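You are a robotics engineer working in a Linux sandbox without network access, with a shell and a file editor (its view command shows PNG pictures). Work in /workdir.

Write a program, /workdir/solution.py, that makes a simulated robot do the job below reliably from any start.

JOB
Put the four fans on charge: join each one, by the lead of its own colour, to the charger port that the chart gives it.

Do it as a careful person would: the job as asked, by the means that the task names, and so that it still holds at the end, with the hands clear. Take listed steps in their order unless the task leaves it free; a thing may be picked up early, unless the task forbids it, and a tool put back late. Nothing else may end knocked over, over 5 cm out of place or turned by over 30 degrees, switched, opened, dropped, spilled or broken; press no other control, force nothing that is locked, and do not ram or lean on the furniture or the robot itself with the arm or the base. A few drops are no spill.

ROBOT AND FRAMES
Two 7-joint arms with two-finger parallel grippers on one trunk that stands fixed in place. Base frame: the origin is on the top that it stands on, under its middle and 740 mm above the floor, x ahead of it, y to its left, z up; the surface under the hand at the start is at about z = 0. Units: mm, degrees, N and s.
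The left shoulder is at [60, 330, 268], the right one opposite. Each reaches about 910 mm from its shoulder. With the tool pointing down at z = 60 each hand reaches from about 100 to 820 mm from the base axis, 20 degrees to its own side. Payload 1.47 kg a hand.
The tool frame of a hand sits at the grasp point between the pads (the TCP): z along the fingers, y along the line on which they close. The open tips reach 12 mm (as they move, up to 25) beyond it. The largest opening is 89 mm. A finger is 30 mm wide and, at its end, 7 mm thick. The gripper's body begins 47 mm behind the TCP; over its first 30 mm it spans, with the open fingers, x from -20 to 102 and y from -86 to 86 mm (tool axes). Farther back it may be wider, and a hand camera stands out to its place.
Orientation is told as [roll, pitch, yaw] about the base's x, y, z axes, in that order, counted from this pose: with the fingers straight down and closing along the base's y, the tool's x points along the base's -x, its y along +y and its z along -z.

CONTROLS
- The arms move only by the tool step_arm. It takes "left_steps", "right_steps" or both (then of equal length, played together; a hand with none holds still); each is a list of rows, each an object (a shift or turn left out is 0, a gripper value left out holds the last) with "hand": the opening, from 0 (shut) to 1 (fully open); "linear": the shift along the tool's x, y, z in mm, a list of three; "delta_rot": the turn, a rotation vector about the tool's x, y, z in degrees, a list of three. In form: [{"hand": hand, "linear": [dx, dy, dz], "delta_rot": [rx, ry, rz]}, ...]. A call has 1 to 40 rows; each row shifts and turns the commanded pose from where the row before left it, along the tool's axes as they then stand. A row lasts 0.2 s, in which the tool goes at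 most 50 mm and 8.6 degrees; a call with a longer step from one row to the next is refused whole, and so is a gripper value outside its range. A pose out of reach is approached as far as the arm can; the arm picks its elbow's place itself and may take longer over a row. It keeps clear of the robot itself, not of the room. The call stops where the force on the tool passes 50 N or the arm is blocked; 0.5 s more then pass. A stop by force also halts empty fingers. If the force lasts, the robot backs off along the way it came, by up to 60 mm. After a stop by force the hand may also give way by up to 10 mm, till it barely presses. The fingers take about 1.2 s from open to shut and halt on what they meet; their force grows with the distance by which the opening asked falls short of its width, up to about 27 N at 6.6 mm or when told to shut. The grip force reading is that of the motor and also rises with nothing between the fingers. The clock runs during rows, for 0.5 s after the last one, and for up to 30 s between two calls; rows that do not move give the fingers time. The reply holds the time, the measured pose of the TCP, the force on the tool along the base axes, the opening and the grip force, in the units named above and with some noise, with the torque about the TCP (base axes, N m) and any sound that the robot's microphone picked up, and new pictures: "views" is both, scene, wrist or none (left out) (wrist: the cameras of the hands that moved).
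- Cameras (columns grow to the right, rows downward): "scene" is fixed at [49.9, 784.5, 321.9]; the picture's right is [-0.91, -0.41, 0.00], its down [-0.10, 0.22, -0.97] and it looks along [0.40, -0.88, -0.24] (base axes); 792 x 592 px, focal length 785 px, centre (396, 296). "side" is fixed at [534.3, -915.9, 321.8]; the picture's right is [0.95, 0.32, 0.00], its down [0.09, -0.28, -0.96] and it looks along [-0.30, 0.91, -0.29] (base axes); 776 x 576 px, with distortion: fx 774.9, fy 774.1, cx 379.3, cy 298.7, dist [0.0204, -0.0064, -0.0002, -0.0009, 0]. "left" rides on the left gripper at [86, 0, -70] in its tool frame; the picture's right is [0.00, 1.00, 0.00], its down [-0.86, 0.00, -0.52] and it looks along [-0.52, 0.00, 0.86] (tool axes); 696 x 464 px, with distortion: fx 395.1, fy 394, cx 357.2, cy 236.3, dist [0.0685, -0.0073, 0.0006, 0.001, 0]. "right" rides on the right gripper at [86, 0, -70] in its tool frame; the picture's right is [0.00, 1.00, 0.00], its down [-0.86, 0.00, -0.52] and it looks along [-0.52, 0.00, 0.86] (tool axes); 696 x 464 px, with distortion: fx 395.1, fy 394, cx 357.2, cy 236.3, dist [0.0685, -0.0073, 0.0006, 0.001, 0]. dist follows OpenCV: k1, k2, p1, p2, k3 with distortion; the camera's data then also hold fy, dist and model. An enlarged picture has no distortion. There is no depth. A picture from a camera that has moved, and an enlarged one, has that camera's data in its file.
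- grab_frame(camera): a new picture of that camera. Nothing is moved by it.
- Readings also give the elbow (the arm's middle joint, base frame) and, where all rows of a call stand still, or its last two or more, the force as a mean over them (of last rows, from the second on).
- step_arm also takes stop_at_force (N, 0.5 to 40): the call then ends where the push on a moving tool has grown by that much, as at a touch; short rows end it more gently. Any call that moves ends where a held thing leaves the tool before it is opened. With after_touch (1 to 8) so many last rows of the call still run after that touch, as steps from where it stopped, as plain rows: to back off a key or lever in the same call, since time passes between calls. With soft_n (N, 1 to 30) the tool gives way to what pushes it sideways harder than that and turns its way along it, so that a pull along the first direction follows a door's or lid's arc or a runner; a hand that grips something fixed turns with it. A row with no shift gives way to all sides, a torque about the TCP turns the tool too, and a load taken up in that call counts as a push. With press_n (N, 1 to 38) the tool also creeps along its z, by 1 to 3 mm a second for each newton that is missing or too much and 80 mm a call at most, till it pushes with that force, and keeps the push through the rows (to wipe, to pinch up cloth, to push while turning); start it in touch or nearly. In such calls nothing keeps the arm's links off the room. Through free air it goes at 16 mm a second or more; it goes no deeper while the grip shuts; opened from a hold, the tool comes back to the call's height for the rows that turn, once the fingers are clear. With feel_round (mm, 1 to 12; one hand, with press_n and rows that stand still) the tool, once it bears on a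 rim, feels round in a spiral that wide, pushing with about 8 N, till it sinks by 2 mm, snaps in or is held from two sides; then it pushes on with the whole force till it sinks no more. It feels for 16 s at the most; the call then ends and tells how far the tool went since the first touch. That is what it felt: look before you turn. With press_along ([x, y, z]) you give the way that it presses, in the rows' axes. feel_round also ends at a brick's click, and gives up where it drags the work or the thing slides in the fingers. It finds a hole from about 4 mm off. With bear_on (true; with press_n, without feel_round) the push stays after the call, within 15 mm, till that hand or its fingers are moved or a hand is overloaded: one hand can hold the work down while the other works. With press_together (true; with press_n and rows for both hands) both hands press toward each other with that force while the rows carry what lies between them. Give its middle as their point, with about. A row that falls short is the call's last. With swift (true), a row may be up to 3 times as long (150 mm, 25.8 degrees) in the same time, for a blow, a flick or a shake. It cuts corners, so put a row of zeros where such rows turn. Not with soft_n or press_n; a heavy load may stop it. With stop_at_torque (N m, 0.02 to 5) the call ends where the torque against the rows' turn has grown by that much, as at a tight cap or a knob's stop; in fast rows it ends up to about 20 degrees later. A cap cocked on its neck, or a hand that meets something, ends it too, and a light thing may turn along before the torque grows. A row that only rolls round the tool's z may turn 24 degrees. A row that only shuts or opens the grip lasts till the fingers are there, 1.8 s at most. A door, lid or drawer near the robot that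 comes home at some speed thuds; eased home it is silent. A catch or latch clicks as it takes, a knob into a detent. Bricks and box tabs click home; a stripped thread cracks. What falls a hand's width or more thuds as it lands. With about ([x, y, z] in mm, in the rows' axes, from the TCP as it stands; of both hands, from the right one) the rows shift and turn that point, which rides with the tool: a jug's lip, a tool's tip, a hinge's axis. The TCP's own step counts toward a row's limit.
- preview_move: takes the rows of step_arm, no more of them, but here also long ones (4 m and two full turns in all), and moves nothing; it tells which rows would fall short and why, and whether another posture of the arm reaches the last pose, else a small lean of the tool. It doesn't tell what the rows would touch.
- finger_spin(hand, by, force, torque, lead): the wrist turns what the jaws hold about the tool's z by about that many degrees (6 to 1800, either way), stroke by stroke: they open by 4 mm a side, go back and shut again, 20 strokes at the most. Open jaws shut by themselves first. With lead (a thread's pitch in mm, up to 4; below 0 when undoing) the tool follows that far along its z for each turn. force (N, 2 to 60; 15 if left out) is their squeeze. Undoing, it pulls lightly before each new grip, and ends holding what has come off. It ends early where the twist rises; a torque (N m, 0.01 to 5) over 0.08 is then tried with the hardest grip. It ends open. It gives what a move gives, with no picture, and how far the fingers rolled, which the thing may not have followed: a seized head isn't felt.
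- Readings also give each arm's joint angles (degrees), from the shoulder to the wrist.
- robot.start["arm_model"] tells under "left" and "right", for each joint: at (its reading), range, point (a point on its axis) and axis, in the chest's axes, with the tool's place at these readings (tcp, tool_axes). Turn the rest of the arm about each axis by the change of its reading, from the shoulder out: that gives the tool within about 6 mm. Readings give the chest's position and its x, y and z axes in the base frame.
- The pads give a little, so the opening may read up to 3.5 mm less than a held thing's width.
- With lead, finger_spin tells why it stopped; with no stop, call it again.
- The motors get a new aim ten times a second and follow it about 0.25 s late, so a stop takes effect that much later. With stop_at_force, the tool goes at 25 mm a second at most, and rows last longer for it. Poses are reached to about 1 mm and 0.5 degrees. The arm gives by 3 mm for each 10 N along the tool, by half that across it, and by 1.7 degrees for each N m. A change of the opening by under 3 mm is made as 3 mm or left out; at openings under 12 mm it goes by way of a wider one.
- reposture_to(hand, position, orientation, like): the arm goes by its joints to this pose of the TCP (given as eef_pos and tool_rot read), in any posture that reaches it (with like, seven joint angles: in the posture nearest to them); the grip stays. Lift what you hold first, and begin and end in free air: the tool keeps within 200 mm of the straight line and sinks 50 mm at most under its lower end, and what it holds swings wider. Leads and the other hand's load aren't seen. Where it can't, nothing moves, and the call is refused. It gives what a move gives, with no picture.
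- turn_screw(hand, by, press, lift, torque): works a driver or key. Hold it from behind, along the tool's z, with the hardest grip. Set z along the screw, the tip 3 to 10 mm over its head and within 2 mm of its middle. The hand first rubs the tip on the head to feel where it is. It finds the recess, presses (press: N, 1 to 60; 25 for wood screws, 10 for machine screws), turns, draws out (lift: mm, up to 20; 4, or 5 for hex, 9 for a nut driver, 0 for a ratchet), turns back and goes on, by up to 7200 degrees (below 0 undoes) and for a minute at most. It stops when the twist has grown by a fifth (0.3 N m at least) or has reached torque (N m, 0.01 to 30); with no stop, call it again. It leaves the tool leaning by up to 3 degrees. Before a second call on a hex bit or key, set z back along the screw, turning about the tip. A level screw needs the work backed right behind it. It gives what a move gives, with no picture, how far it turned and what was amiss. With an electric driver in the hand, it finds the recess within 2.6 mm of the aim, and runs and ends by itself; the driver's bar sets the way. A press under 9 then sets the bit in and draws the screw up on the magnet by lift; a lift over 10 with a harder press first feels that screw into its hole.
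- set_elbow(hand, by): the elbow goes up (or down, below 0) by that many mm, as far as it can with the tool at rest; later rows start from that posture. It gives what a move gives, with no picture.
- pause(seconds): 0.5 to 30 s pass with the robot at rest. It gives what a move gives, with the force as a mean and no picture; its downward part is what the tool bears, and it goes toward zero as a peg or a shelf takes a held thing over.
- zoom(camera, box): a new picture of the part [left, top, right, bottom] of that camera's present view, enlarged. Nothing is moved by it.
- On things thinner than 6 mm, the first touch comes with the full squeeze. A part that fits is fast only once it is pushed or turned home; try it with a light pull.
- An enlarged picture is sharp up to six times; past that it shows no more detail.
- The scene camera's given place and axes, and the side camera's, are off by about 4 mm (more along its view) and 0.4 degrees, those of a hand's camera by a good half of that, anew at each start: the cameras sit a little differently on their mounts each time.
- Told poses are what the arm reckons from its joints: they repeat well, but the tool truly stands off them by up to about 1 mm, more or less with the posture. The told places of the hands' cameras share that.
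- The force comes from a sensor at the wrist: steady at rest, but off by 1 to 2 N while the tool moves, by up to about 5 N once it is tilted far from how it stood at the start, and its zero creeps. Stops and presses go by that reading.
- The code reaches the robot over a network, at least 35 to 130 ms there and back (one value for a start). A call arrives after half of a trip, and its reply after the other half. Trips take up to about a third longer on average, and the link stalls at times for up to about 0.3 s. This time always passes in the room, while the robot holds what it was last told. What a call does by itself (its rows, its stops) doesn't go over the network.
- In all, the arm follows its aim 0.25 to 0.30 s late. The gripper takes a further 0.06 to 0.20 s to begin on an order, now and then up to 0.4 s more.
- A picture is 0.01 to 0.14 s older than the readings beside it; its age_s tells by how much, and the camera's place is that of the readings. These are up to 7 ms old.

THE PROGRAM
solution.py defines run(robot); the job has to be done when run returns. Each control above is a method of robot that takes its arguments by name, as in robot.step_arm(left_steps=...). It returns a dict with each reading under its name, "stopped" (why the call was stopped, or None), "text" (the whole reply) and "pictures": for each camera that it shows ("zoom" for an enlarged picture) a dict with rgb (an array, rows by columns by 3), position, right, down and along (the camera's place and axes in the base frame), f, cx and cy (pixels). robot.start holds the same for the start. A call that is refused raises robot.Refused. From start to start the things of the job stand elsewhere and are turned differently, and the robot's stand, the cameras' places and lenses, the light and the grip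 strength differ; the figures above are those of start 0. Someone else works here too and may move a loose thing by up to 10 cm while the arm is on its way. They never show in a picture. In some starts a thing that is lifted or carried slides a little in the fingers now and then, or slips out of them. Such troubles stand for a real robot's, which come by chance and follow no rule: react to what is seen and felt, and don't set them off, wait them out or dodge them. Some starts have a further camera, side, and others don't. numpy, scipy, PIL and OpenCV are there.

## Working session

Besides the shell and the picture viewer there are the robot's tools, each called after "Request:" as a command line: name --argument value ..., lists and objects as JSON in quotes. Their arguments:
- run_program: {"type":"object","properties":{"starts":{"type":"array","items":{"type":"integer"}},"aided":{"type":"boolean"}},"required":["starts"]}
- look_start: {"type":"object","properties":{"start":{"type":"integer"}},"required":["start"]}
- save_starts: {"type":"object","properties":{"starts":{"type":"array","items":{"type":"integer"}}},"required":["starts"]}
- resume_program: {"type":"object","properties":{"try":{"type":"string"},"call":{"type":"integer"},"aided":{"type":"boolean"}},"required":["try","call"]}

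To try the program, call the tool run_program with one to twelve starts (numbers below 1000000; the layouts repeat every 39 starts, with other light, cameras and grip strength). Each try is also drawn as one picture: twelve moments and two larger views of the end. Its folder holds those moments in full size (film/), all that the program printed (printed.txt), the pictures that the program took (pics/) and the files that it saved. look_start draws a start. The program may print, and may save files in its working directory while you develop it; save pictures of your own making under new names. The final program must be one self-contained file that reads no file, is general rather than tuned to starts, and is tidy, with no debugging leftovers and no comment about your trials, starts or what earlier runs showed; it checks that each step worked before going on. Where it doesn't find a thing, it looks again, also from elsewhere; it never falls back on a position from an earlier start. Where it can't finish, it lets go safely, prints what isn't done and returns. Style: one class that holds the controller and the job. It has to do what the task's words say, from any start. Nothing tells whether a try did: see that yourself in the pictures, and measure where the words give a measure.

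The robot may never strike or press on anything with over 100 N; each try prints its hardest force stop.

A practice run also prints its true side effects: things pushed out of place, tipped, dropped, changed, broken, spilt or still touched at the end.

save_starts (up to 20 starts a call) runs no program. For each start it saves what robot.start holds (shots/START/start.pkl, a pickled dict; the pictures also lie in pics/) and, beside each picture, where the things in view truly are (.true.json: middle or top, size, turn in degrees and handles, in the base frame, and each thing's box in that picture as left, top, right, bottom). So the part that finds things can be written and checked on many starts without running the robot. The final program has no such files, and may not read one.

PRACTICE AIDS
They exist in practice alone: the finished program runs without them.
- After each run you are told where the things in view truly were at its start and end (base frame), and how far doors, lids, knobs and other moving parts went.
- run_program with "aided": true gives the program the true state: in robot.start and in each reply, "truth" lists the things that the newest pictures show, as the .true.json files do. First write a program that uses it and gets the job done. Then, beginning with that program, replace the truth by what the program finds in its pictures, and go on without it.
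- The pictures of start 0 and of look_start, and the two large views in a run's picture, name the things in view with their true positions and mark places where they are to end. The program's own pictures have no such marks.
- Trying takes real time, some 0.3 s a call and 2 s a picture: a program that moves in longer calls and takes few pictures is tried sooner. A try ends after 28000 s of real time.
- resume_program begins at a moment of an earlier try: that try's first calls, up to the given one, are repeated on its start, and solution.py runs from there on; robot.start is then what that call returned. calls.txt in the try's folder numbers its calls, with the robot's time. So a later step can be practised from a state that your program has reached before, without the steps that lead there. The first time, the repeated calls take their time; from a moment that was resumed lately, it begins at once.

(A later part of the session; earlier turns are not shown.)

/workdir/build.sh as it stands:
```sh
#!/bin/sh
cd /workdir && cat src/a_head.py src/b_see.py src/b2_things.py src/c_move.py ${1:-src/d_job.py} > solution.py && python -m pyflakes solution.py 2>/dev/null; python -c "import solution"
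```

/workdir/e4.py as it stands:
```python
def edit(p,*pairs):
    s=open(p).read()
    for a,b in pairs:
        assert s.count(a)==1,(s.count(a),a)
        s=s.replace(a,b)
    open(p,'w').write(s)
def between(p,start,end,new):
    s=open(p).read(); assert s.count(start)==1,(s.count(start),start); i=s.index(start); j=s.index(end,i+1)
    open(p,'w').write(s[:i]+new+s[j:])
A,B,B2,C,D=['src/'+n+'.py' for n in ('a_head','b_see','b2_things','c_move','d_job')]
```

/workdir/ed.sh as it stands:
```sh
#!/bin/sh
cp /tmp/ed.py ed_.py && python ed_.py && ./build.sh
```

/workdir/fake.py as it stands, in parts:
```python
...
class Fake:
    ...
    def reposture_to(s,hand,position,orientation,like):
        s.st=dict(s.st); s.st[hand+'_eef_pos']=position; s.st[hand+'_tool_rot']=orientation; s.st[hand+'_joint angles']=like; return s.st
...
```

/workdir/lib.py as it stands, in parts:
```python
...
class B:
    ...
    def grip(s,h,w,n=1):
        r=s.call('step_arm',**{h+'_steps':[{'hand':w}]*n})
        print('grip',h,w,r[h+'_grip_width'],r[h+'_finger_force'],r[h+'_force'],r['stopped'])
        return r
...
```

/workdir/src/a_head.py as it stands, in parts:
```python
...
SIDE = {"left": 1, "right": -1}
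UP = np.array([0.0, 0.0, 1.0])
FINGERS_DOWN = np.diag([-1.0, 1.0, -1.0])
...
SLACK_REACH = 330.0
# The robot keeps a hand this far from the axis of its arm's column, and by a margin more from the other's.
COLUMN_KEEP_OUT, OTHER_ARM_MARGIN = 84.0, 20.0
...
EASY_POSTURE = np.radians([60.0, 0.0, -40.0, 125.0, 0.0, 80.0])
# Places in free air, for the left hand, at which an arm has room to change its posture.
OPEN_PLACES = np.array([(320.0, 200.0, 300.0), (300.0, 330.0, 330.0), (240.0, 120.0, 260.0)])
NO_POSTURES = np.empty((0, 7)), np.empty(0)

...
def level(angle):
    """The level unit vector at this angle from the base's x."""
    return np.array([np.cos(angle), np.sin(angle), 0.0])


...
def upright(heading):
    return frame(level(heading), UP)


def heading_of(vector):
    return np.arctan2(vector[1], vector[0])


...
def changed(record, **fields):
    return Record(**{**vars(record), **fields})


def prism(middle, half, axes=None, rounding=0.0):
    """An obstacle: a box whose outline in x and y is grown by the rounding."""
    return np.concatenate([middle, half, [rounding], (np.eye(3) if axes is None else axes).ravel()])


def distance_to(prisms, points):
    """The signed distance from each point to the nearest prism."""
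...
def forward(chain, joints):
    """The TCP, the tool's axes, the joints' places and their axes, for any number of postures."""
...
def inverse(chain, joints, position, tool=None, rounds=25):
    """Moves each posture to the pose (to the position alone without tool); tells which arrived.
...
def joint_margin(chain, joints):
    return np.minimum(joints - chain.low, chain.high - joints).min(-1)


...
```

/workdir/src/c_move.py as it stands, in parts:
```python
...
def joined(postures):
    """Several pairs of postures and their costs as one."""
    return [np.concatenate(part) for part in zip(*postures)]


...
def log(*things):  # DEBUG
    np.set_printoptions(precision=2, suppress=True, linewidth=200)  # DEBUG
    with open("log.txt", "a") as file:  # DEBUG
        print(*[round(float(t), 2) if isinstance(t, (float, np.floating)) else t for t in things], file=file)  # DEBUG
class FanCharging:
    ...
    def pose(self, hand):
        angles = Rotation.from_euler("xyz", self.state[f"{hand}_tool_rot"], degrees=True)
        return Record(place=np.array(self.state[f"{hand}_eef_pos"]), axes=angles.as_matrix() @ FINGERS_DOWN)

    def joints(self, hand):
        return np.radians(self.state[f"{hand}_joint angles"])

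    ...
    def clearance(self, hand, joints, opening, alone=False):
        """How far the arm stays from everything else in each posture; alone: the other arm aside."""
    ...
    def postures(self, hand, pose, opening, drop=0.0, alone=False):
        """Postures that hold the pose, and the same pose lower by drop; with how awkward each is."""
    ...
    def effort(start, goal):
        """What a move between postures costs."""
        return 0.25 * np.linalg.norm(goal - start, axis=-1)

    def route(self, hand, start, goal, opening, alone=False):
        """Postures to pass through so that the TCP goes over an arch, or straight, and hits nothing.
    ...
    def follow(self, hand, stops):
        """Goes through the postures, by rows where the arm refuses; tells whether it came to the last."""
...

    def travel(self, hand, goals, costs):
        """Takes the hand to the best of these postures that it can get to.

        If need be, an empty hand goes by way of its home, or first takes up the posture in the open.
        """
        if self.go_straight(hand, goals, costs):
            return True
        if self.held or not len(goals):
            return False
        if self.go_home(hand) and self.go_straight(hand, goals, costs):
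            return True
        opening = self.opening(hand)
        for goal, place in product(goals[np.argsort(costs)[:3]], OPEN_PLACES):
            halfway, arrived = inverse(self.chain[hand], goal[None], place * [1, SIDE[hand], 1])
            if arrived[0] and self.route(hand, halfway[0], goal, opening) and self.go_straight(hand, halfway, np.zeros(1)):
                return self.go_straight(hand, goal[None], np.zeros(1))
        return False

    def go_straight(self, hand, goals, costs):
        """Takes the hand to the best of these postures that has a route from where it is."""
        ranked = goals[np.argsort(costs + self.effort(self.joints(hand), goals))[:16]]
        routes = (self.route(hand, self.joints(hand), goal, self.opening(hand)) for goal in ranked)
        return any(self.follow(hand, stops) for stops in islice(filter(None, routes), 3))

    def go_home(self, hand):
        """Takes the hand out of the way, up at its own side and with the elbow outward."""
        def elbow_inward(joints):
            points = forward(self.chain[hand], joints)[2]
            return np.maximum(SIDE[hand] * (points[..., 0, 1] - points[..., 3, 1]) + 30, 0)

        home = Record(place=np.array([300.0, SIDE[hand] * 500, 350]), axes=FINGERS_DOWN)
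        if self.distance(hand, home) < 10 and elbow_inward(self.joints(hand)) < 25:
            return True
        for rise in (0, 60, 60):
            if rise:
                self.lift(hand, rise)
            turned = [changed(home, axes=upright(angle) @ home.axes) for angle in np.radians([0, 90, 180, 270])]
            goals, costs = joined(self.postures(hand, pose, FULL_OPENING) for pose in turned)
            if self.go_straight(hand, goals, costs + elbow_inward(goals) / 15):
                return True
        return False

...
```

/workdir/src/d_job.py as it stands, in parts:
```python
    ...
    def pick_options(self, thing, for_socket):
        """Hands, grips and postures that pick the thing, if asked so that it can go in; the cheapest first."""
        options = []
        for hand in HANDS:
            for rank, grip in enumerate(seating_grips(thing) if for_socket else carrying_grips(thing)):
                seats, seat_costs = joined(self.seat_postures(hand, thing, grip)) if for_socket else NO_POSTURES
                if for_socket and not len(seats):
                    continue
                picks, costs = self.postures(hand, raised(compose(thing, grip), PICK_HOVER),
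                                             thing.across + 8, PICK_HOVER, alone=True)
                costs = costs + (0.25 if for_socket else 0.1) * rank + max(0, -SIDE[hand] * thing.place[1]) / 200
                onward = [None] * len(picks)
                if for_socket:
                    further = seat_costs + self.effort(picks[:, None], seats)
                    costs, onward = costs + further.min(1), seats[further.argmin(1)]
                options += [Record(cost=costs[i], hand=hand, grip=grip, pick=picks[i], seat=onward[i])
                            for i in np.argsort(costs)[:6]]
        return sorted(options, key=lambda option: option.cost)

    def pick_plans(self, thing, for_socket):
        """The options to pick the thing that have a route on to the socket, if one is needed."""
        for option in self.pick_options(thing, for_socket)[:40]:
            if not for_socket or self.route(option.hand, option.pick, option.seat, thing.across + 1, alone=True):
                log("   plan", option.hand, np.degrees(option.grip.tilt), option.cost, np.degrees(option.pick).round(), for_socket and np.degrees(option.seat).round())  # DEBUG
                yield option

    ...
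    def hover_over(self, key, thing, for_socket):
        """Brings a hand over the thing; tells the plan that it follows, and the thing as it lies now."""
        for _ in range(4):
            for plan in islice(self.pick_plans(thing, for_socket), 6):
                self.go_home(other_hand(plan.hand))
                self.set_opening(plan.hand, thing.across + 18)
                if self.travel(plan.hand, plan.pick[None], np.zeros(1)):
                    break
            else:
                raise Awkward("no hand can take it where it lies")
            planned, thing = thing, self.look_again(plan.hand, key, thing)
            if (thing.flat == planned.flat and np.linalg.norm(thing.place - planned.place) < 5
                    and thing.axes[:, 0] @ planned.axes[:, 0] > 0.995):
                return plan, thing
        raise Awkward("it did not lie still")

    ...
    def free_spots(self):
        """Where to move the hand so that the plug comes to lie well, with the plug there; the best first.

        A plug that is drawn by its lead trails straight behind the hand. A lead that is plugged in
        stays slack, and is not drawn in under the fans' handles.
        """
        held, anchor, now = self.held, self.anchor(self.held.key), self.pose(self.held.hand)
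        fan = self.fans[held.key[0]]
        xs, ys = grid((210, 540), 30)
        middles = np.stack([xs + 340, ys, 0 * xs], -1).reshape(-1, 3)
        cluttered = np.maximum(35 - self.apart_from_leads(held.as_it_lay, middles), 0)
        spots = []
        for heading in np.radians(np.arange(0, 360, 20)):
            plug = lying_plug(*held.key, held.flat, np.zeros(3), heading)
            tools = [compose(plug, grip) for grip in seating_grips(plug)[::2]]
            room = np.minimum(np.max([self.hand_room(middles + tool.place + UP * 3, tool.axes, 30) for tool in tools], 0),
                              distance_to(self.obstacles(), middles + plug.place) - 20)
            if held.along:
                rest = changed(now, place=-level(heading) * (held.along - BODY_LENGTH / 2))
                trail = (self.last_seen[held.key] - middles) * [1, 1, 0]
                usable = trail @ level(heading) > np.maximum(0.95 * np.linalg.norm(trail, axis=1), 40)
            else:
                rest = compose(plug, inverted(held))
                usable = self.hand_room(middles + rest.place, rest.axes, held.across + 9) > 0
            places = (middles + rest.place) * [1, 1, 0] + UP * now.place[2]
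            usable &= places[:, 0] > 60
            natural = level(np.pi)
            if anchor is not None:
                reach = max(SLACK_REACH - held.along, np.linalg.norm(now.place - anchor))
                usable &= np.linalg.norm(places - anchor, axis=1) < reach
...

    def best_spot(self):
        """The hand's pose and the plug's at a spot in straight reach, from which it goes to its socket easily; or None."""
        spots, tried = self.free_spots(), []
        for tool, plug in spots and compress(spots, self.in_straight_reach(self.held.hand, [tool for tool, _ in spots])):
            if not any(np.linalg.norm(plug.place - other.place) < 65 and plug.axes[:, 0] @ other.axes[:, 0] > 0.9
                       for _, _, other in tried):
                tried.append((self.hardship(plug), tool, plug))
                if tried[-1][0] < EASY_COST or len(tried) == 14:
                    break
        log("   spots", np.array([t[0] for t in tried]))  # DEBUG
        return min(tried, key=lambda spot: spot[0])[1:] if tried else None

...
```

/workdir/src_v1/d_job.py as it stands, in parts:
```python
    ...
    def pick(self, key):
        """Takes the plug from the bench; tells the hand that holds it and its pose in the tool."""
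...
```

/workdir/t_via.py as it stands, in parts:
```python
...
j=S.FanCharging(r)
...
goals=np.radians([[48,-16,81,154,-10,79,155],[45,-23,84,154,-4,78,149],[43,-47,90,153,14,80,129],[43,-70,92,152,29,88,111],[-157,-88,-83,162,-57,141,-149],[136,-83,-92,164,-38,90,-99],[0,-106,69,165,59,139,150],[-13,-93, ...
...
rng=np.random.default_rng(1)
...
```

```bash
cd /workdir && cat >> t_via.py <<'EOF'
print('linear')
def lin(a,b):
    p=np.linspace(a,b,int(np.abs(a-b).max()/0.08)+2); z=forward(ch,p)[0][:,2]
    return j.clearance('right',p,22).min()>0 and z.min()>min(z[0],z[-1])-3
for start in (home,np.radians([-37,-54,53,124,32,116,157]),np.radians([11,-44,-29,128,-20,92,78])):
  for g in goals:
    t=time.time()
    vias=g+rng.uniform(0,0.7,(600,1))*(start-g)+rng.normal(0,0.35,(600,7))
    vias=vias[(joint_margin(ch,vias)>0.1)&(vias[:,3]<2.9)]
    vias=vias[(forward(ch,vias)[0][:,2]>200)&(j.clearance('right',vias,22)>15)]
    vias=vias[np.argsort(j.effort(start,vias)+j.effort(vias,g))]
    res=[bool(lin(v,g) and lin(start,v)) for v in vias[:25]]
    print(np.degrees(g).round(),lin(start,g),len(vias),''.join('.X'[x] for x in res),round(time.time()-t,2))
g=goals[0]
tcp,tool,pts,_=forward(ch,g)
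print(tcp,tool.round(2),pts.round())
q=g[None]
for dz in (20,40,60,100,150):
    q,a=inverse(ch,q,tcp+UP*dz); print(dz,a,np.degrees(q[0]).round(),j.clearance('right',q[0],22))
EOF
python t_via.py | sed -n '/linear/,$p'; rm -f log.txt
```

```text
linear
[ 48. -16.  81. 154. -10.  79. 155.] False 251 ......................... 0.35
[ 45. -23.  84. 154.  -4.  78. 149.] False 266 ......................... 0.35
[ 43. -47.  90. 153.  14.  80. 129.] False 273 ......................... 0.33
[ 43. -70.  92. 152.  29.  88. 111.] False 257 ......................... 0.33
[-157.  -88.  -83.  162.  -57.  141. -149.] False 113 ......................... 0.3
[136. -83. -92. 164. -38.  90. -99.] True 184 XXXXXXXXXXXXXXXXXXXXX.XXX 0.38
[   0. -106.   69.  165.   59.  139.  150.] False 203 ...........X....X..XX.X.. 0.61
[-13. -93.  84. 157.  54. 140. 138.] False 228 X..XX..XX.....X....XXX.X. 0.71
[ 48. -16.  81. 154. -10.  79. 155.] False 88 ......................... 0.41
[ 45. -23.  84. 154.  -4.  78. 149.] False 107 ......................... 0.42
[ 43. -47.  90. 153.  14.  80. 129.] False 102 ......................... 0.33
[ 43. -70.  92. 152.  29.  88. 111.] False 113 ......................... 0.4
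[-157.  -88.  -83.  162.  -57.  141. -149.] False 173 ......................... 0.47
[136. -83. -92. 164. -38.  90. -99.] True 292 XXXXXXXXXXXXXXXXXX.XXXXXX 0.73
[   0. -106.   69.  165.   59.  139.  150.] True 70 XXXXXX..XXXX.XXX.XXXX.XXX 0.51
[-13. -93.  84. 157.  54. 140. 138.] True 82 X.XXX.X.XXXX.XXXXX..XX.X. 0.59
[ 48. -16.  81. 154. -10.  79. 155.] False 220 ......................... 0.46
[ 45. -23.  84. 154.  -4.  78. 149.] False 240 ......................... 0.43
[ 43. -47.  90. 153.  14.  80. 129.] False 235 ......................... 0.44
[ 43. -70.  92. 152.  29.  88. 111.] False 249 ......................... 0.49
[-157.  -88.  -83.  162.  -57.  141. -149.] False 126 ......................... 0.56
[136. -83. -92. 164. -38.  90. -99.] True 202 XXXXXXXXXXXXXXXXXXXXXXXXX 0.81
[   0. -106.   69.  165.   59.  139.  150.] False 218 X.XXXX.XXX..X..XXXXX..XXX 0.59
[-13. -93.  84. 157.  54. 140. 138.] True 233 XXXXX.XXXXXXXXXXXXXXXXXXX 0.71
[  46.18 -171.74  102.78] [[ 0.5  -0.46  0.74]
 [-0.26 -0.89 -0.38]
 [ 0.83  0.   -0.56]] [[  60. -330.  268.]
 [  60. -330.  268.]
 [   6. -390.  550.]
 [ -27. -349.  552.]
 [-116. -123.  298.]
 [-116. -123.  298.]
 [ -64. -114.  187.]]
20 [ True] [ 49. -18.  81. 152. -10.  84. 155.] 43.879633041058554
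40 [ True] [ 50. -19.  81. 150. -11.  89. 155.] 46.441938772842235
60 [ True] [ 51. -21.  81. 149. -12.  93. 155.] 46.77067421235196
100 [ True] [ 52. -25.  81. 145. -14. 101. 155.] 46.64032949275179
150 [ True] [ 53. -29.  80. 142. -17. 110. 155.] 46.08956049037951
```

```bash
cd /workdir && grep -m1 "pieces 1127" runs/028_start94/log.txt | sed 's/array//g'; grep -c astray runs/02[78]_*/log.txt | grep -v ":0"; grep -n "def cord_pieces" -A32 src/b2_things.py; grep -n "def lying_plug" -A10 src/b2_things.py
```

```text
   pieces 1127 [ -18.75 -228.22    4.49] [(([  55., -177.,    6.]), 25, 151), (([  69., -183.,    5.]), 39, 155), (([  83., -189.,    5.]), 55, 162), (([  96., -193.,    6.]), 68, 161), (([ 110., -199.,    4.]), 85, 157), (([ 124., -204.,    5.]), 100, 167), (([ 140., -206.,    5.]), 115, 176), (([ 154., -208.,    5.]), 128, 169), (([ 168., -213.,    6.]), 144, 148), (([ 178., -224.,    5.]), 159, 117), (([ 181., -241.,    4.]), 174, 89), (([ 175., -253.,    3.]), 190, 45), (([ 163., -260.,    4.]), 204, 11), (([ 148., -261.,    4.]), 219, -5), (([ 134., -258.,    5.]), 232, -20)]
runs/027_start55/log.txt:3
runs/028_start94/log.txt:1
376:def cord_pieces(points, end):
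377-    """Level pieces of a lead, as things to pinch, each with its distance from the end along the lead."""
378-    _, kept = np.unique(np.floor(points / 2.5), axis=0, return_index=True)
379-    points = points[kept]
380-    tree = cKDTree(points)
381-    along = dijkstra(tree.sparse_distance_matrix(tree, 11.0).tocsr(), indices=tree.query(end)[1])
382-    along = np.minimum(along, 100 + 2 * np.linalg.norm(points - end, axis=1))
383-    pieces = []
384-    for index in np.argsort(along):
385-        near = np.array(tree.query_ball_point(points[index], 15.0))
386-        middle = points[near].mean(0)
387-        if len(near) < 10 or any(np.linalg.norm(middle - body_middle(piece)) < 14 for piece in pieces):
388-            continue
389-        _, spread, (way, _, _) = np.linalg.svd(points[near] - middle, full_matrices=False)
390-        if spread[0] > 1.5 * spread[1] and abs(way[2]) < 0.5:
391-            heading = heading_of(way * -np.sign((points[near] - middle) @ way @ (along[near] - along[index]) + 1e-9))
392-            pieces.append(Record(place=middle + level(heading) * BODY_LENGTH / 2, axes=upright(heading),
393-                                 flat=True, across=CORD_THICKNESS, height=CORD_THICKNESS, along=along[index], plug=None))
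394-    return pieces
212:def lying_plug(colour, kind, flat, middle, heading):
213-    """A plug that lies on the bench with the middle of its body over this point."""
214-    across, height = (PLUGS[kind].width, BODY_THICKNESS)[::1 if flat else -1]
215-    return Record(colour=colour, kind=kind, flat=flat, across=across, height=height, along=0.0, plug=None,
216-                  place=np.append(middle[:2], height / 2) + level(heading) * BODY_LENGTH / 2, axes=upright(heading))
217-
218-
219-def body_middle(plug):
220-    return plug.place - plug.axes[:, 0] * BODY_LENGTH / 2
221-
222-
```

```bash
cd /workdir && sed -n '1,/^home=/p' t_via.py > t_base.py && cat t_base.py > t_via2.py && cat >> t_via2.py <<'EOF'
ch=j.chain['right']
for x,y,z,al,h in [(55,-177,6,25,151),(69,-183,5,39,155),(83,-189,5,55,162),(96,-193,6,68,161),(110,-199,4,85,157),(124,-204,5,100,167),(140,-206,5,115,176),(154,-208,5,128,169),(168,-213,6,144,148),(178,-224,5,159,117)]:
    h=np.radians(h)
    p=Record(place=np.array([x,y,z])+level(h)*14,axes=upright(h),flat=True,across=3.5,height=3.5,along=al,plug=None)
    o=j.pick_options(p,False)[:40]
    print(x,y,[(q.hand[0],round(np.degrees(q.grip.tilt)),round(q.cost,1),'X' if j.route(q.hand,j.joints(q.hand),q.pick,22) else '.') for q in o[:20]])
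EOF
python t_via2.py; rm -f log.txt
```

```text
[ 28. -52. -37. 126. -29.  98. -91.]
55 -177 [('r', 35, np.float64(1.1), '.'), ('r', 35, np.float64(1.1), '.'), ('r', 35, np.float64(1.2), '.'), ('r', 35, np.float64(1.2), '.'), ('r', 35, np.float64(1.2), '.'), ('r', 35, np.float64(1.2), '.'), ('r', 60, np.float64(2.4), '.'), ('r', 60, np.float64(2.5), '.'), ('r', 60, np.float64(2.7), '.'), ('r', 60, np.float64(2.8), '.'), ('r', 60, np.float64(2.9), '.'), ('r', 60, np.float64(3.2), '.')]
69 -183 []
83 -189 []
96 -193 []
110 -199 []
124 -204 []
140 -206 [('l', 60, np.float64(1.3), 'X'), ('l', 60, np.float64(1.3), 'X'), ('l', 60, np.float64(1.3), 'X'), ('l', 60, np.float64(1.3), 'X'), ('l', 60, np.float64(1.3), 'X'), ('l', 60, np.float64(1.3), 'X'), ('r', 60, np.float64(2.2), 'X'), ('r', 60, np.float64(2.2), 'X'), ('r', 60, np.float64(2.2), '.'), ('r', 60, np.float64(2.3), 'X'), ('r', 60, np.float64(2.6), 'X'), ('r', 60, np.float64(2.6), 'X')]
154 -208 [('l', 60, np.float64(1.3), 'X'), ('l', 60, np.float64(1.3), 'X'), ('l', 60, np.float64(1.3), 'X'), ('l', 60, np.float64(1.3), 'X'), ('l', 60, np.float64(1.3), 'X'), ('l', 60, np.float64(1.3), 'X'), ('r', 60, np.float64(2.4), 'X'), ('r', 60, np.float64(2.4), 'X'), ('r', 60, np.float64(2.6), 'X'), ('r', 60, np.float64(2.7), 'X'), ('r', 60, np.float64(2.7), 'X'), ('r', 60, np.float64(2.9), 'X')]
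168 -213 []
178 -224 []
```

```bash
cd /workdir && cat > /tmp/ed.py <<'EOF'
from e4 import *
between(C,"    def travel(self, hand, goals, costs):","    def go_straight(",'''    def travel(self, hand, goals, costs):
        """Takes the hand to the best of these postures that it can get to, an empty one if need be by its home."""
        if self.go_straight(hand, goals, costs):
            return True
        return len(goals) > 0 and self.held is None and self.go_home(hand) and self.go_straight(hand, goals, costs)

''')
between(A,"# Places in free air, for the left hand","NO_POSTURES =","")
edit(D,("""                costs = costs + (0.25 if for_socket else 0.1) * rank + max(0, -SIDE[hand] * thing.place[1]) / 200
""","""                across = max(0, -SIDE[hand] * thing.place[1])
                costs = costs + (0.25 * rank + across / 200 if for_socket else 0.1 * rank + across / 70)
"""),
("islice(self.pick_plans(thing, for_socket), 6)","islice(self.pick_plans(thing, for_socket), 6 if for_socket else 14)"),
("""        stays slack, and is not drawn in under the fans' handles.
""","""        stays slack, and is not drawn in under the fans' handles. No lead is drawn across the charger
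        away from its fan.
"""),
("""        cluttered = np.maximum(35""","""        centre = np.mean([port.place[1] for port in self.ports])
        sides = np.sign(np.array([now.place[1], fan.place[1]]) - centre)
        middles = middles[np.isin(np.sign(middles[:, 1] - centre), sides)]
        cluttered = np.maximum(35"""),
("""        spots, tried = self.free_spots(), []
""","""        spots, tried = [spot for spot in self.free_spots() if not self.would_snag(spot[0].place)], []
"""),
("""    def best_spot(self):""",'''    def would_snag(self, goal):
        """Whether the straight way there leads the hand under a lead that arches out of a seated plug."""
        arches = [prism(self.sockets[key].place, [0, 0, ARCH_HEIGHT], rounding=ARCH_RADIUS) for key in self.seated]
        gaps = distance_to(arches, np.linspace(self.pose(self.held.hand).place, goal, 15))
        return gaps.min() < min(gaps[0] - 5, 0)

    def best_spot(self):'''))
edit(A,("# The robot keeps a hand this far","""# How far a lead arches up and out from the socket that it is plugged into.
ARCH_HEIGHT, ARCH_RADIUS = 100.0, 55.0
# The robot keeps a hand this far"""))
EOF
./ed.sh
cat t_base.py > t_via3.py && cat >> t_via3.py <<'EOF'
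j.seated={('pink','small'),('pink','large')}
key=('yellow','small')
j.leads=np.array([[0,0,0.]])
def put(hand,q):
    tcp,tool,_,_=forward(j.chain[hand],q)
    j.state=r.reposture_to(hand,tcp.tolist(),Rotation.from_matrix(tool@FINGERS_DOWN).as_euler('xyz',degrees=True).tolist(),np.degrees(q).tolist())
for x,y,z,al,h in [(140,-206,5,115,176),(154,-208,5,128,169)]:
    h=np.radians(h)
    p=Record(place=np.array([x,y,z])+level(h)*14,axes=upright(h),flat=True,across=3.5,height=3.5,along=al,plug=None)
    j.held=None; j.go_home('left'); j.go_home('right')
    o=[q for q in j.pick_options(p,False)[:40]]
    print([(q.hand[0],round(q.cost,1)) for q in o])
    q=o[0]; print(q.hand,np.degrees(q.pick).round())
    j.last_seen[key]=np.array([-18.75,-228.22,4.49])
    for dz in (-48,2):
        tcp,tool,_,_=forward(j.chain[q.hand],q.pick)
        low,_=inverse(j.chain[q.hand],q.pick[None],tcp+UP*dz,tool)
        put(q.hand,low[0]); j.state[q.hand+'_grip_width']=2.0
        j.held=changed(p,key=key,hand=q.hand,grip=q.grip,posture=q.pick,as_it_lay=p)
        s=j.best_spot()
        print(dz,len(j.free_spots()),s and (s[0].place.round(),s[1].place.round(),np.degrees(heading_of(s[1].axes[:,0])).round()))
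    poses=[changed(tool, axes=upright(angle) @ tool.axes) for tool, _ in j.free_spots()[::25] for angle in np.radians([0,90,180,270])]
    print('carry',j.travel(q.hand,*joined(j.postures(q.hand,pose,30,50) for pose in poses)), j.pose(q.hand).place.round())
EOF
python t_via3.py; grep spots log.txt; rm -f log.txt
```

```text
[ 28. -52. -37. 126. -29.  98. -91.]
[('r', np.float64(2.0)), ('r', np.float64(2.4)), ('r', np.float64(2.6)), ('r', np.float64(2.8)), ('r', np.float64(2.8)), ('l', np.float64(3.2)), ('l', np.float64(3.2)), ('l', np.float64(3.2)), ('l', np.float64(3.2)), ('l', np.float64(3.2)), ('l', np.float64(3.2)), ('r', np.float64(3.4))]
right [ 139.   84. -112.  163.   56.  119.  157.]
-48 123 None
2 123 None
carry False [ 148. -207.  105.]
   spots []
   spots []Traceback (most recent call last):
  File "/workdir/t_via3.py", line 23, in <module>
    j.held=None; j.go_home('left'); j.go_home('right')
                                    ~~~~~~~~~^^^^^^^^^
  File "/workdir/solution.py", line 1219, in go_home
    self.lift(hand, rise)
    ~~~~~~~~~^^^^^^^^^^^^
  File "/workdir/solution.py", line 1025, in lift
    self.glide(hand, raised(self.pose(hand), height), step)
    ~~~~~~~~~~^^^^^^^^^^^^^^^^^^^^^^^^^^^^^^^^^^^^^^^^^^^^^
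  File "/workdir/solution.py", line 1013, in glide
    return self.trace(hand, poses + [goal] * still, **options)
           ~~~~~~~~~~^^^^^^^^^^^^^^^^^^^^^^^^^^^^^^^^^^^^^^^^^
  File "/workdir/solution.py", line 993, in trace
    self.act("step_arm", **{f"{hand}_steps": rows[first:first + 40]}, **options)
    ~~~~~~~~^^^^^^^^^^^^^^^^^^^^^^^^^^^^^^^^^^^^^^^^^^^^^^^^^^^^^^^^^^^^^^^^^^^^
  File "/workdir/solution.py", line 948, in act
    self.state = getattr(self.robot, control)(**arguments)
                 ~~~~~~~^^^^^^^^^^^^^^^^^^^^^
AttributeError: 'Fake' object has no attribute 'step_arm'
```

```bash
cd /workdir && sed -i "s/    q=o\[0\]; print/    q=[q for q in o if q.hand=='left'][0]; print/; s/j.held=None; j.go_home('left'); j.go_home('right')/j.held=None; put('left',homes[0]); put('right',homes[1])/; s/^key=('yellow','small')/key=('yellow','small'); homes=j.joints('left'),j.joints('right')/" t_via3.py && python t_via3.py; grep spots log.txt; rm -f log.txt;  grep -v "pic \|feed\|  at " runs/027_start55/log.txt | cut -c1-200 | sed -n "/== ('yellow', 'small')/,/== ('teal'/p" | head -70
```

```text
[ 28. -52. -37. 126. -29.  98. -91.]
[('r', np.float64(2.0)), ('r', np.float64(2.4)), ('r', np.float64(2.6)), ('r', np.float64(2.8)), ('r', np.float64(2.8)), ('l', np.float64(3.2)), ('l', np.float64(3.2)), ('l', np.float64(3.2)), ('l', np.float64(3.2)), ('l', np.float64(3.2)), ('l', np.float64(3.2)), ('r', np.float64(3.4))]
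left [  76.   31.   -7.   97.   33.   69. -131.]
-48 123 None
2 123 None
carry False [ 148. -207.  105.]
[('r', np.float64(2.1)), ('r', np.float64(2.6)), ('r', np.float64(2.8)), ('r', np.float64(2.8)), ('r', np.float64(2.9)), ('r', np.float64(2.9)), ('l', np.float64(3.2)), ('l', np.float64(3.2)), ('l', np.float64(3.2)), ('l', np.float64(3.2)), ('l', np.float64(3.2)), ('l', np.float64(3.2))]
left [  74.   35.   -6.   90.   30.   75. -136.]
-48 123 None
2 123 None
carry True [ 357. -399.  105.]
   spots []
   spots []
   spots []
   spots []
== ('yellow', 'small') 318 458.3 51.73
   seen yellow small True [ -17.16 -229.64    4.5 ] -142.93 [0.83 0.48 0.54]
   seen yellow large True [ -45.15 -190.38    4.51] -143.98 [0.54 0.86 0.48]
   plan right 38.0 2.44 [-10. -75.  82. 158.  53. 125. 150.] [ 52.   4. -22. 122.  19.  89.  22.]
   refused right [  54. -184.  214.] [ 11. -70.  51. 149.  29. 116. 114.] it found no way there; nothing moved
   refused right [   9. -210.   98.] [-10. -75.  82. 158.  53. 125. 150.] it found no way there; nothing moved
   short [   8.65 -210.07   98.28] [10.45 11.57 47.82] time: 512.2 left_eef_pos: [300.5, 499.4, 349.6] left_tool_rot: [0.1, -0.1, -90.1] left_force: [0.3, -0.3, 0.0] left_wrist_torque: [0.05, 0.06, 0.
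   astray 50.3 time: 512.2 left_eef_pos: [300.5, 499.4, 349.6] left_tool_rot: [0.1, -0.1, -90.1] left_force: [0.3, -0.3, 0.0] left_wrist_torque: [0.05, 0.06, 0.01] left_grip_width: 26.0 left_finger_fo
   short [  19.1 -198.5  206.1] [ -0.1   0.  -60. ] time: 514.2 left_eef_pos: [300.5, 499.4, 349.6] left_tool_rot: [0.1, -0.1, -90.1] left_force: [0.2, -0.3, -0.1] left_wrist_torque: [0.05, 0.04, 0.02
   short [  19.  -198.5  206.1] [  0.   0. -60.] time: 516.2 left_eef_pos: [300.5, 499.4, 349.6] left_tool_rot: [0.1, -0.1, -90.1] left_force: [0.1, -0.4, 0.0] left_wrist_torque: [0.06, 0.03, 0.02] le
   plan right 38.0 2.6 [ -7. -60.  79. 160.  50. 114. 158.] [ 52.   4. -22. 122.  19.  89.  22.]
   refused right [  15. -203.  188.] [ 29. -42.  42. 155.  29. 109. 169.] it found no way there; nothing moved
   short [  14.92 -203.21  188.31] [  4.08   4.71 -42.21] time: 523.5 left_eef_pos: [300.5, 499.4, 349.6] left_tool_rot: [0.1, -0.1, -90.1] left_force: [0.2, -0.3, 0.0] left_wrist_torque: [0.05, 0.05,
   astray 42.66 time: 523.5 left_eef_pos: [300.5, 499.4, 349.6] left_tool_rot: [0.1, -0.1, -90.1] left_force: [0.2, -0.3, 0.0] left_wrist_torque: [0.05, 0.05, 0.02] left_grip_width: 26.0 left_finger_f
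   short [  19.  -198.5  206.1] [  0.   0. -60.] time: 525.3 left_eef_pos: [300.5, 499.4, 349.6] left_tool_rot: [0.1, -0.1, -90.1] left_force: [0.2, -0.3, 0.0] left_wrist_torque: [0.04, 0.04, 0.01] le
   short [  19.  -198.5  206.1] [  0.   0. -60.] time: 527.0 left_eef_pos: [300.5, 499.4, 349.6] left_tool_rot: [0.1, -0.1, -90.1] left_force: [0.3, -0.4, 0.0] left_wrist_torque: [0.05, 0.05, 0.02] le
   plan right 38.0 2.76 [137. -93. -94. 163. -43.  97. -93.] [ 72.   5. -43. 121.  20.  90.  21.]
   lying True 1.0 [ -22.37 -228.96    4.52]
   close small True [ -22.37 -228.96    4.52] -144.56 -0.15 1.0
   plan right 38.0 10.88 [136. -97. -95. 163. -44.  98. -90.] [ 74.   5. -45. 121.  20.  90.  21.]
   lying True 1.0 [ -22.43 -228.94    4.56]
   close small True [ -22.43 -228.94    4.56] -144.63 -0.21 1.0
      # 362 step_arm [] stopped in row 9 (right hand): the force on the tool changed by as much as was asked; the commanded pose now lies on the row's line, as far along as t
   touch [ 1.08 -0.22 -0.99] [1.1 1.  0.8]
   shut [ 0.68 -0.32 -0.29] [0.7 0.8 0.3] 12.9
   tight [ 0.07 -0.01 -0.01] 0.54 (array([-15.07,   0.48,  -0.36]), 90)
   slot (array([ 283.21, -103.15,   42.2 ]), np.float64(0.5), np.float32(0.98), np.float64(1.0)) False
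   slot (array([ 282.34, -103.05,   42.2 ]), np.float64(0.5), np.float32(0.95), np.float64(1.0)) False
   socket [ 283.85 -103.08   42.97] False
   tight [ 0.13  0.09 -0.02] 0.66 (array([-15.26,  -0.19,  -0.3 ]), 3)
      own set() False
   push [0. 0.] [ 0.67  0.08 11.86]
   pushed [0. 0.] False -1.14 0.1 9.1 -1.24 [ 0.37 -0.72  8.46] 0.1
   push [0.  1.2] [ 1.27 -0.42  8.76]
   pushed [0.  1.2] False -1.11 0.14 8.3 -1.24 [ 0.67 -1.02  8.96] -0.2
   push [ 0.  -1.2] [-2.13  0.58  7.76]
      # 436 step_arm ['heard: snap'] None
   pushed [ 0.  -1.2] True -0.26 1.66 14.7 -7.34 [-2.73 -0.62 -0.54] 0.2
   depth -2.74 {'left': np.float64(-0.7405470068883693), 'right': np.float64(-1.2)}
== ('yellow', 'large') 441 650.8 72.33
   seen yellow large True [ -46.8  -163.62    4.52] 157.75 [0.97 0.34]
   awkward no hand can take it where it lies
   plan right 60.0 0.72 [ 62. -64.  76. 156.  38.  83. 115.] False
   lying True 1.0 [ -45.85 -163.73    4.56]
   stereo [-0.97 -0.12] 1.07 (0, 5.0)
   close large True [ -45.95 -163.68    4.5 ] 158.96 -0.0 1.0
      # 463 step_arm [] stopped in row 8 (right hand): the force on the tool changed by as much as was asked; the commanded pose now lies on the row's line, as far along as t
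   touch [ 0.1   0.85 -0.45] [-0.9  0.2  0. ]
   shut [-0.1   0.35  0.85] [-0.4  0.4 -0.9] 16.8
   spots []
   spots []
   refused right [122. 119. 151.] [ 60.   4.  10. 129.  37.  54. -97.] it found no way there; nothing moved
   short [121.66 118.64 150.98] [ -46.06 -218.14   51.62] time: 722.9 left_eef_pos: [300.5, 499.5, 349.6] left_tool_rot: [0.1, -0.1, -90.1] left_force: [-0.2, -0.6, -0.1] left_wrist_torque: [0.08, -0.
   astray 228.85 time: 722.9 left_eef_pos: [300.5, 499.5, 349.6] left_tool_rot: [0.1, -0.1, -90.1] left_force: [-0.2, -0.6, -0.1] left_wrist_torque: [0.08, -0.02, 0.02] left_grip_width: 26.0 left_fing
   carried [137.8 147.9 103.4]
   spots [9.   9.   3.26 2.56  inf]
   lay [183.   197.88   4.5 ] -120.0 [185.85 202.81  54.  ]
      # 475 step_arm [] stopped in row 15 (right hand): the force on the tool changed by as much as was asked; the commanded pose now lies on the row's line, as far along as 
   laid [-5.25 -6.81 -3.6 ] [-1.3 -0.2 -0.2]
      # 476 step_arm [] stopped in row 8 (right hand): the force on the tool changed by as much as was asked; the commanded pose now lies on the row's line, as far along as t
SETBACK ('yellow', 'large') no hand can take it where it lies
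== ('yellow', 'large') 480 754.8 116.46
   seen yellow large True [183.33 178.16   4.52] -82.69 [0.69 0.52]
   seen yellow large True [182.39 178.23   4.52] -82.48 [1.   0.51]
   awkward no hand can take it where it lies
   plan left 60.0 0.59 [ 134.  -55.  -71.  154.  -46.   93. -157.] False
   lying True 1.0 [182.59 179.17   4.54]
   stereo [0.97 0.58] 0.96 (0, 5.0)
   close large True [182.61 179.13   4.5 ] -82.93 0.0 1.0
      # 506 step_arm [] stopped in row 8 (left hand): the force on the tool changed by as much as was asked; the commanded pose now lies on the row's line, as far along as th
```

```bash
cd /workdir && cat > /tmp/ed.py <<'EOF'
from e4 import *
between(C,"    def travel(self, hand, goals, costs):","    def go_straight(",'''    def travel(self, hand, goals, costs):
        """Takes the hand to the best of these postures that it can get to, an empty one if need be by its home."""
        if self.go_straight(hand, goals, costs):
            return True
        if self.held or not len(goals) or not self.go_home(hand):
            return False
        return self.go_straight(hand, goals, costs) or self.go_round(hand, goals[costs.argmin()])

''')
edit(C,("    def go_home(self, hand):",'''    def go_round(self, hand, goal):
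        """Takes the hand to the posture by way of another one, high over the bench."""
        chain, start, opening = self.chain[hand], self.joints(hand), self.opening(hand)
        vias = goal + self.random.uniform(0, 0.7, (600, 1)) * (start - goal) + self.random.normal(0, 0.35, (600, 7))
        vias = vias[(joint_margin(chain, vias) > 0.1) & (vias[:, 3] < 2.9) & (forward(chain, vias)[0][:, 2] > 200)
                    & (self.clearance(hand, vias, opening) > 15)]
        for via in vias[np.argsort(self.effort(start, vias) + self.effort(vias, goal))[:20]]:
            if (onward := self.route(hand, via, goal, opening)) and (first := self.route(hand, start, via, opening)):
                log("   round", np.degrees(via).round())  # DEBUG
                return self.follow(hand, first + onward)
        return False

    def go_home(self, hand):'''))
edit(D,("""        A plug that is drawn by its lead trails straight behind the hand. A lead that is plugged in
        stays slack, and is not drawn in under the fans' handles. No lead is drawn across the charger
        away from its fan.
""","""        A plug that is drawn by its lead trails straight behind the hand, and is not drawn across the
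        charger away from its fan. A lead that is plugged in stays slack, and is not drawn in under
        the fans' handles.
"""),
("""        centre = np.mean([port.place[1] for port in self.ports])
        sides = np.sign(np.array([now.place[1], fan.place[1]]) - centre)
        middles = middles[np.isin(np.sign(middles[:, 1] - centre), sides)]
""","""        if held.along:
            centre = np.mean([port.place[1] for port in self.ports])
            sides = np.sign(np.array([now.place[1], fan.place[1]]) - centre)
            middles = middles[np.isin(np.sign(middles[:, 1] - centre), sides)]
"""))
EOF
./ed.sh
cat t_base.py > t_via4.py && cat >> t_via4.py <<'EOF'
print(j.travel('right',np.radians([[136,-83,-92,164,-38,90,-99]]),np.zeros(1)))
EOF
python t_via4.py; cat log.txt; rm -f log.txt
```

```text
[ 28. -52. -37. 126. -29.  98. -91.]
False
      at 1 left 0.0 [328. 427. 330.] [  14.  -38.  -23.  129.  -14.   91. -112.] 0.0 [0. 0. 0.]
      at 2 left 0.0 [300. 500. 350.] [   9.  -43.  -29.  128.  -19.   92. -103.] 0.0 [0. 0. 0.]
      at 3 right 0.0 [ 300. -500.  350.] [ 28. -52. -37. 126. -29.  98. -91.] 0.0 [0. 0. 0.]
```

```bash
cd /workdir && cat t_base.py > t_via4.py && cat >> t_via4.py <<'EOF'
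r.st['right_grip_width']=26.0; j.state=r.st
print(j.travel('right',np.radians([[136,-83,-92,164,-38,90,-99]]),np.zeros(1)))
EOF
python t_via4.py; cat log.txt; rm -f log.txt; cp -r src src_v7
```

```text
[ 28. -52. -37. 126. -29.  98. -91.]
True
      at 1 left 0.0 [328. 427. 330.] [  14.  -38.  -23.  129.  -14.   91. -112.] 0.0 [0. 0. 0.]
      at 2 left 0.0 [300. 500. 350.] [   9.  -43.  -29.  128.  -19.   92. -103.] 0.0 [0. 0. 0.]
      at 3 right 0.0 [ 300. -500.  350.] [ 28. -52. -37. 126. -29.  98. -91.] 0.0 [0. 0. 0.]
   round [ 80. -71. -66. 136. -33.  68. -94.]
      at 4 right 0.0 [ 430. -254.  259.] [ 80. -71. -66. 136. -33.  68. -94.] 0.0 [0. 0. 0.]
      at 5 right 0.0 [ 257. -236.  253.] [ 84. -80. -59. 143. -21.  96. -96.] 0.0 [0. 0. 0.]
      at 6 right 0.0 [  84. -218.  171.] [117. -82. -77. 156. -22. 103. -98.] 0.0 [0. 0. 0.]
      at 7 right 0.0 [   7. -209.   98.] [136. -83. -92. 164. -38.  90. -99.] 0.0 [0. 0. 0.]
```

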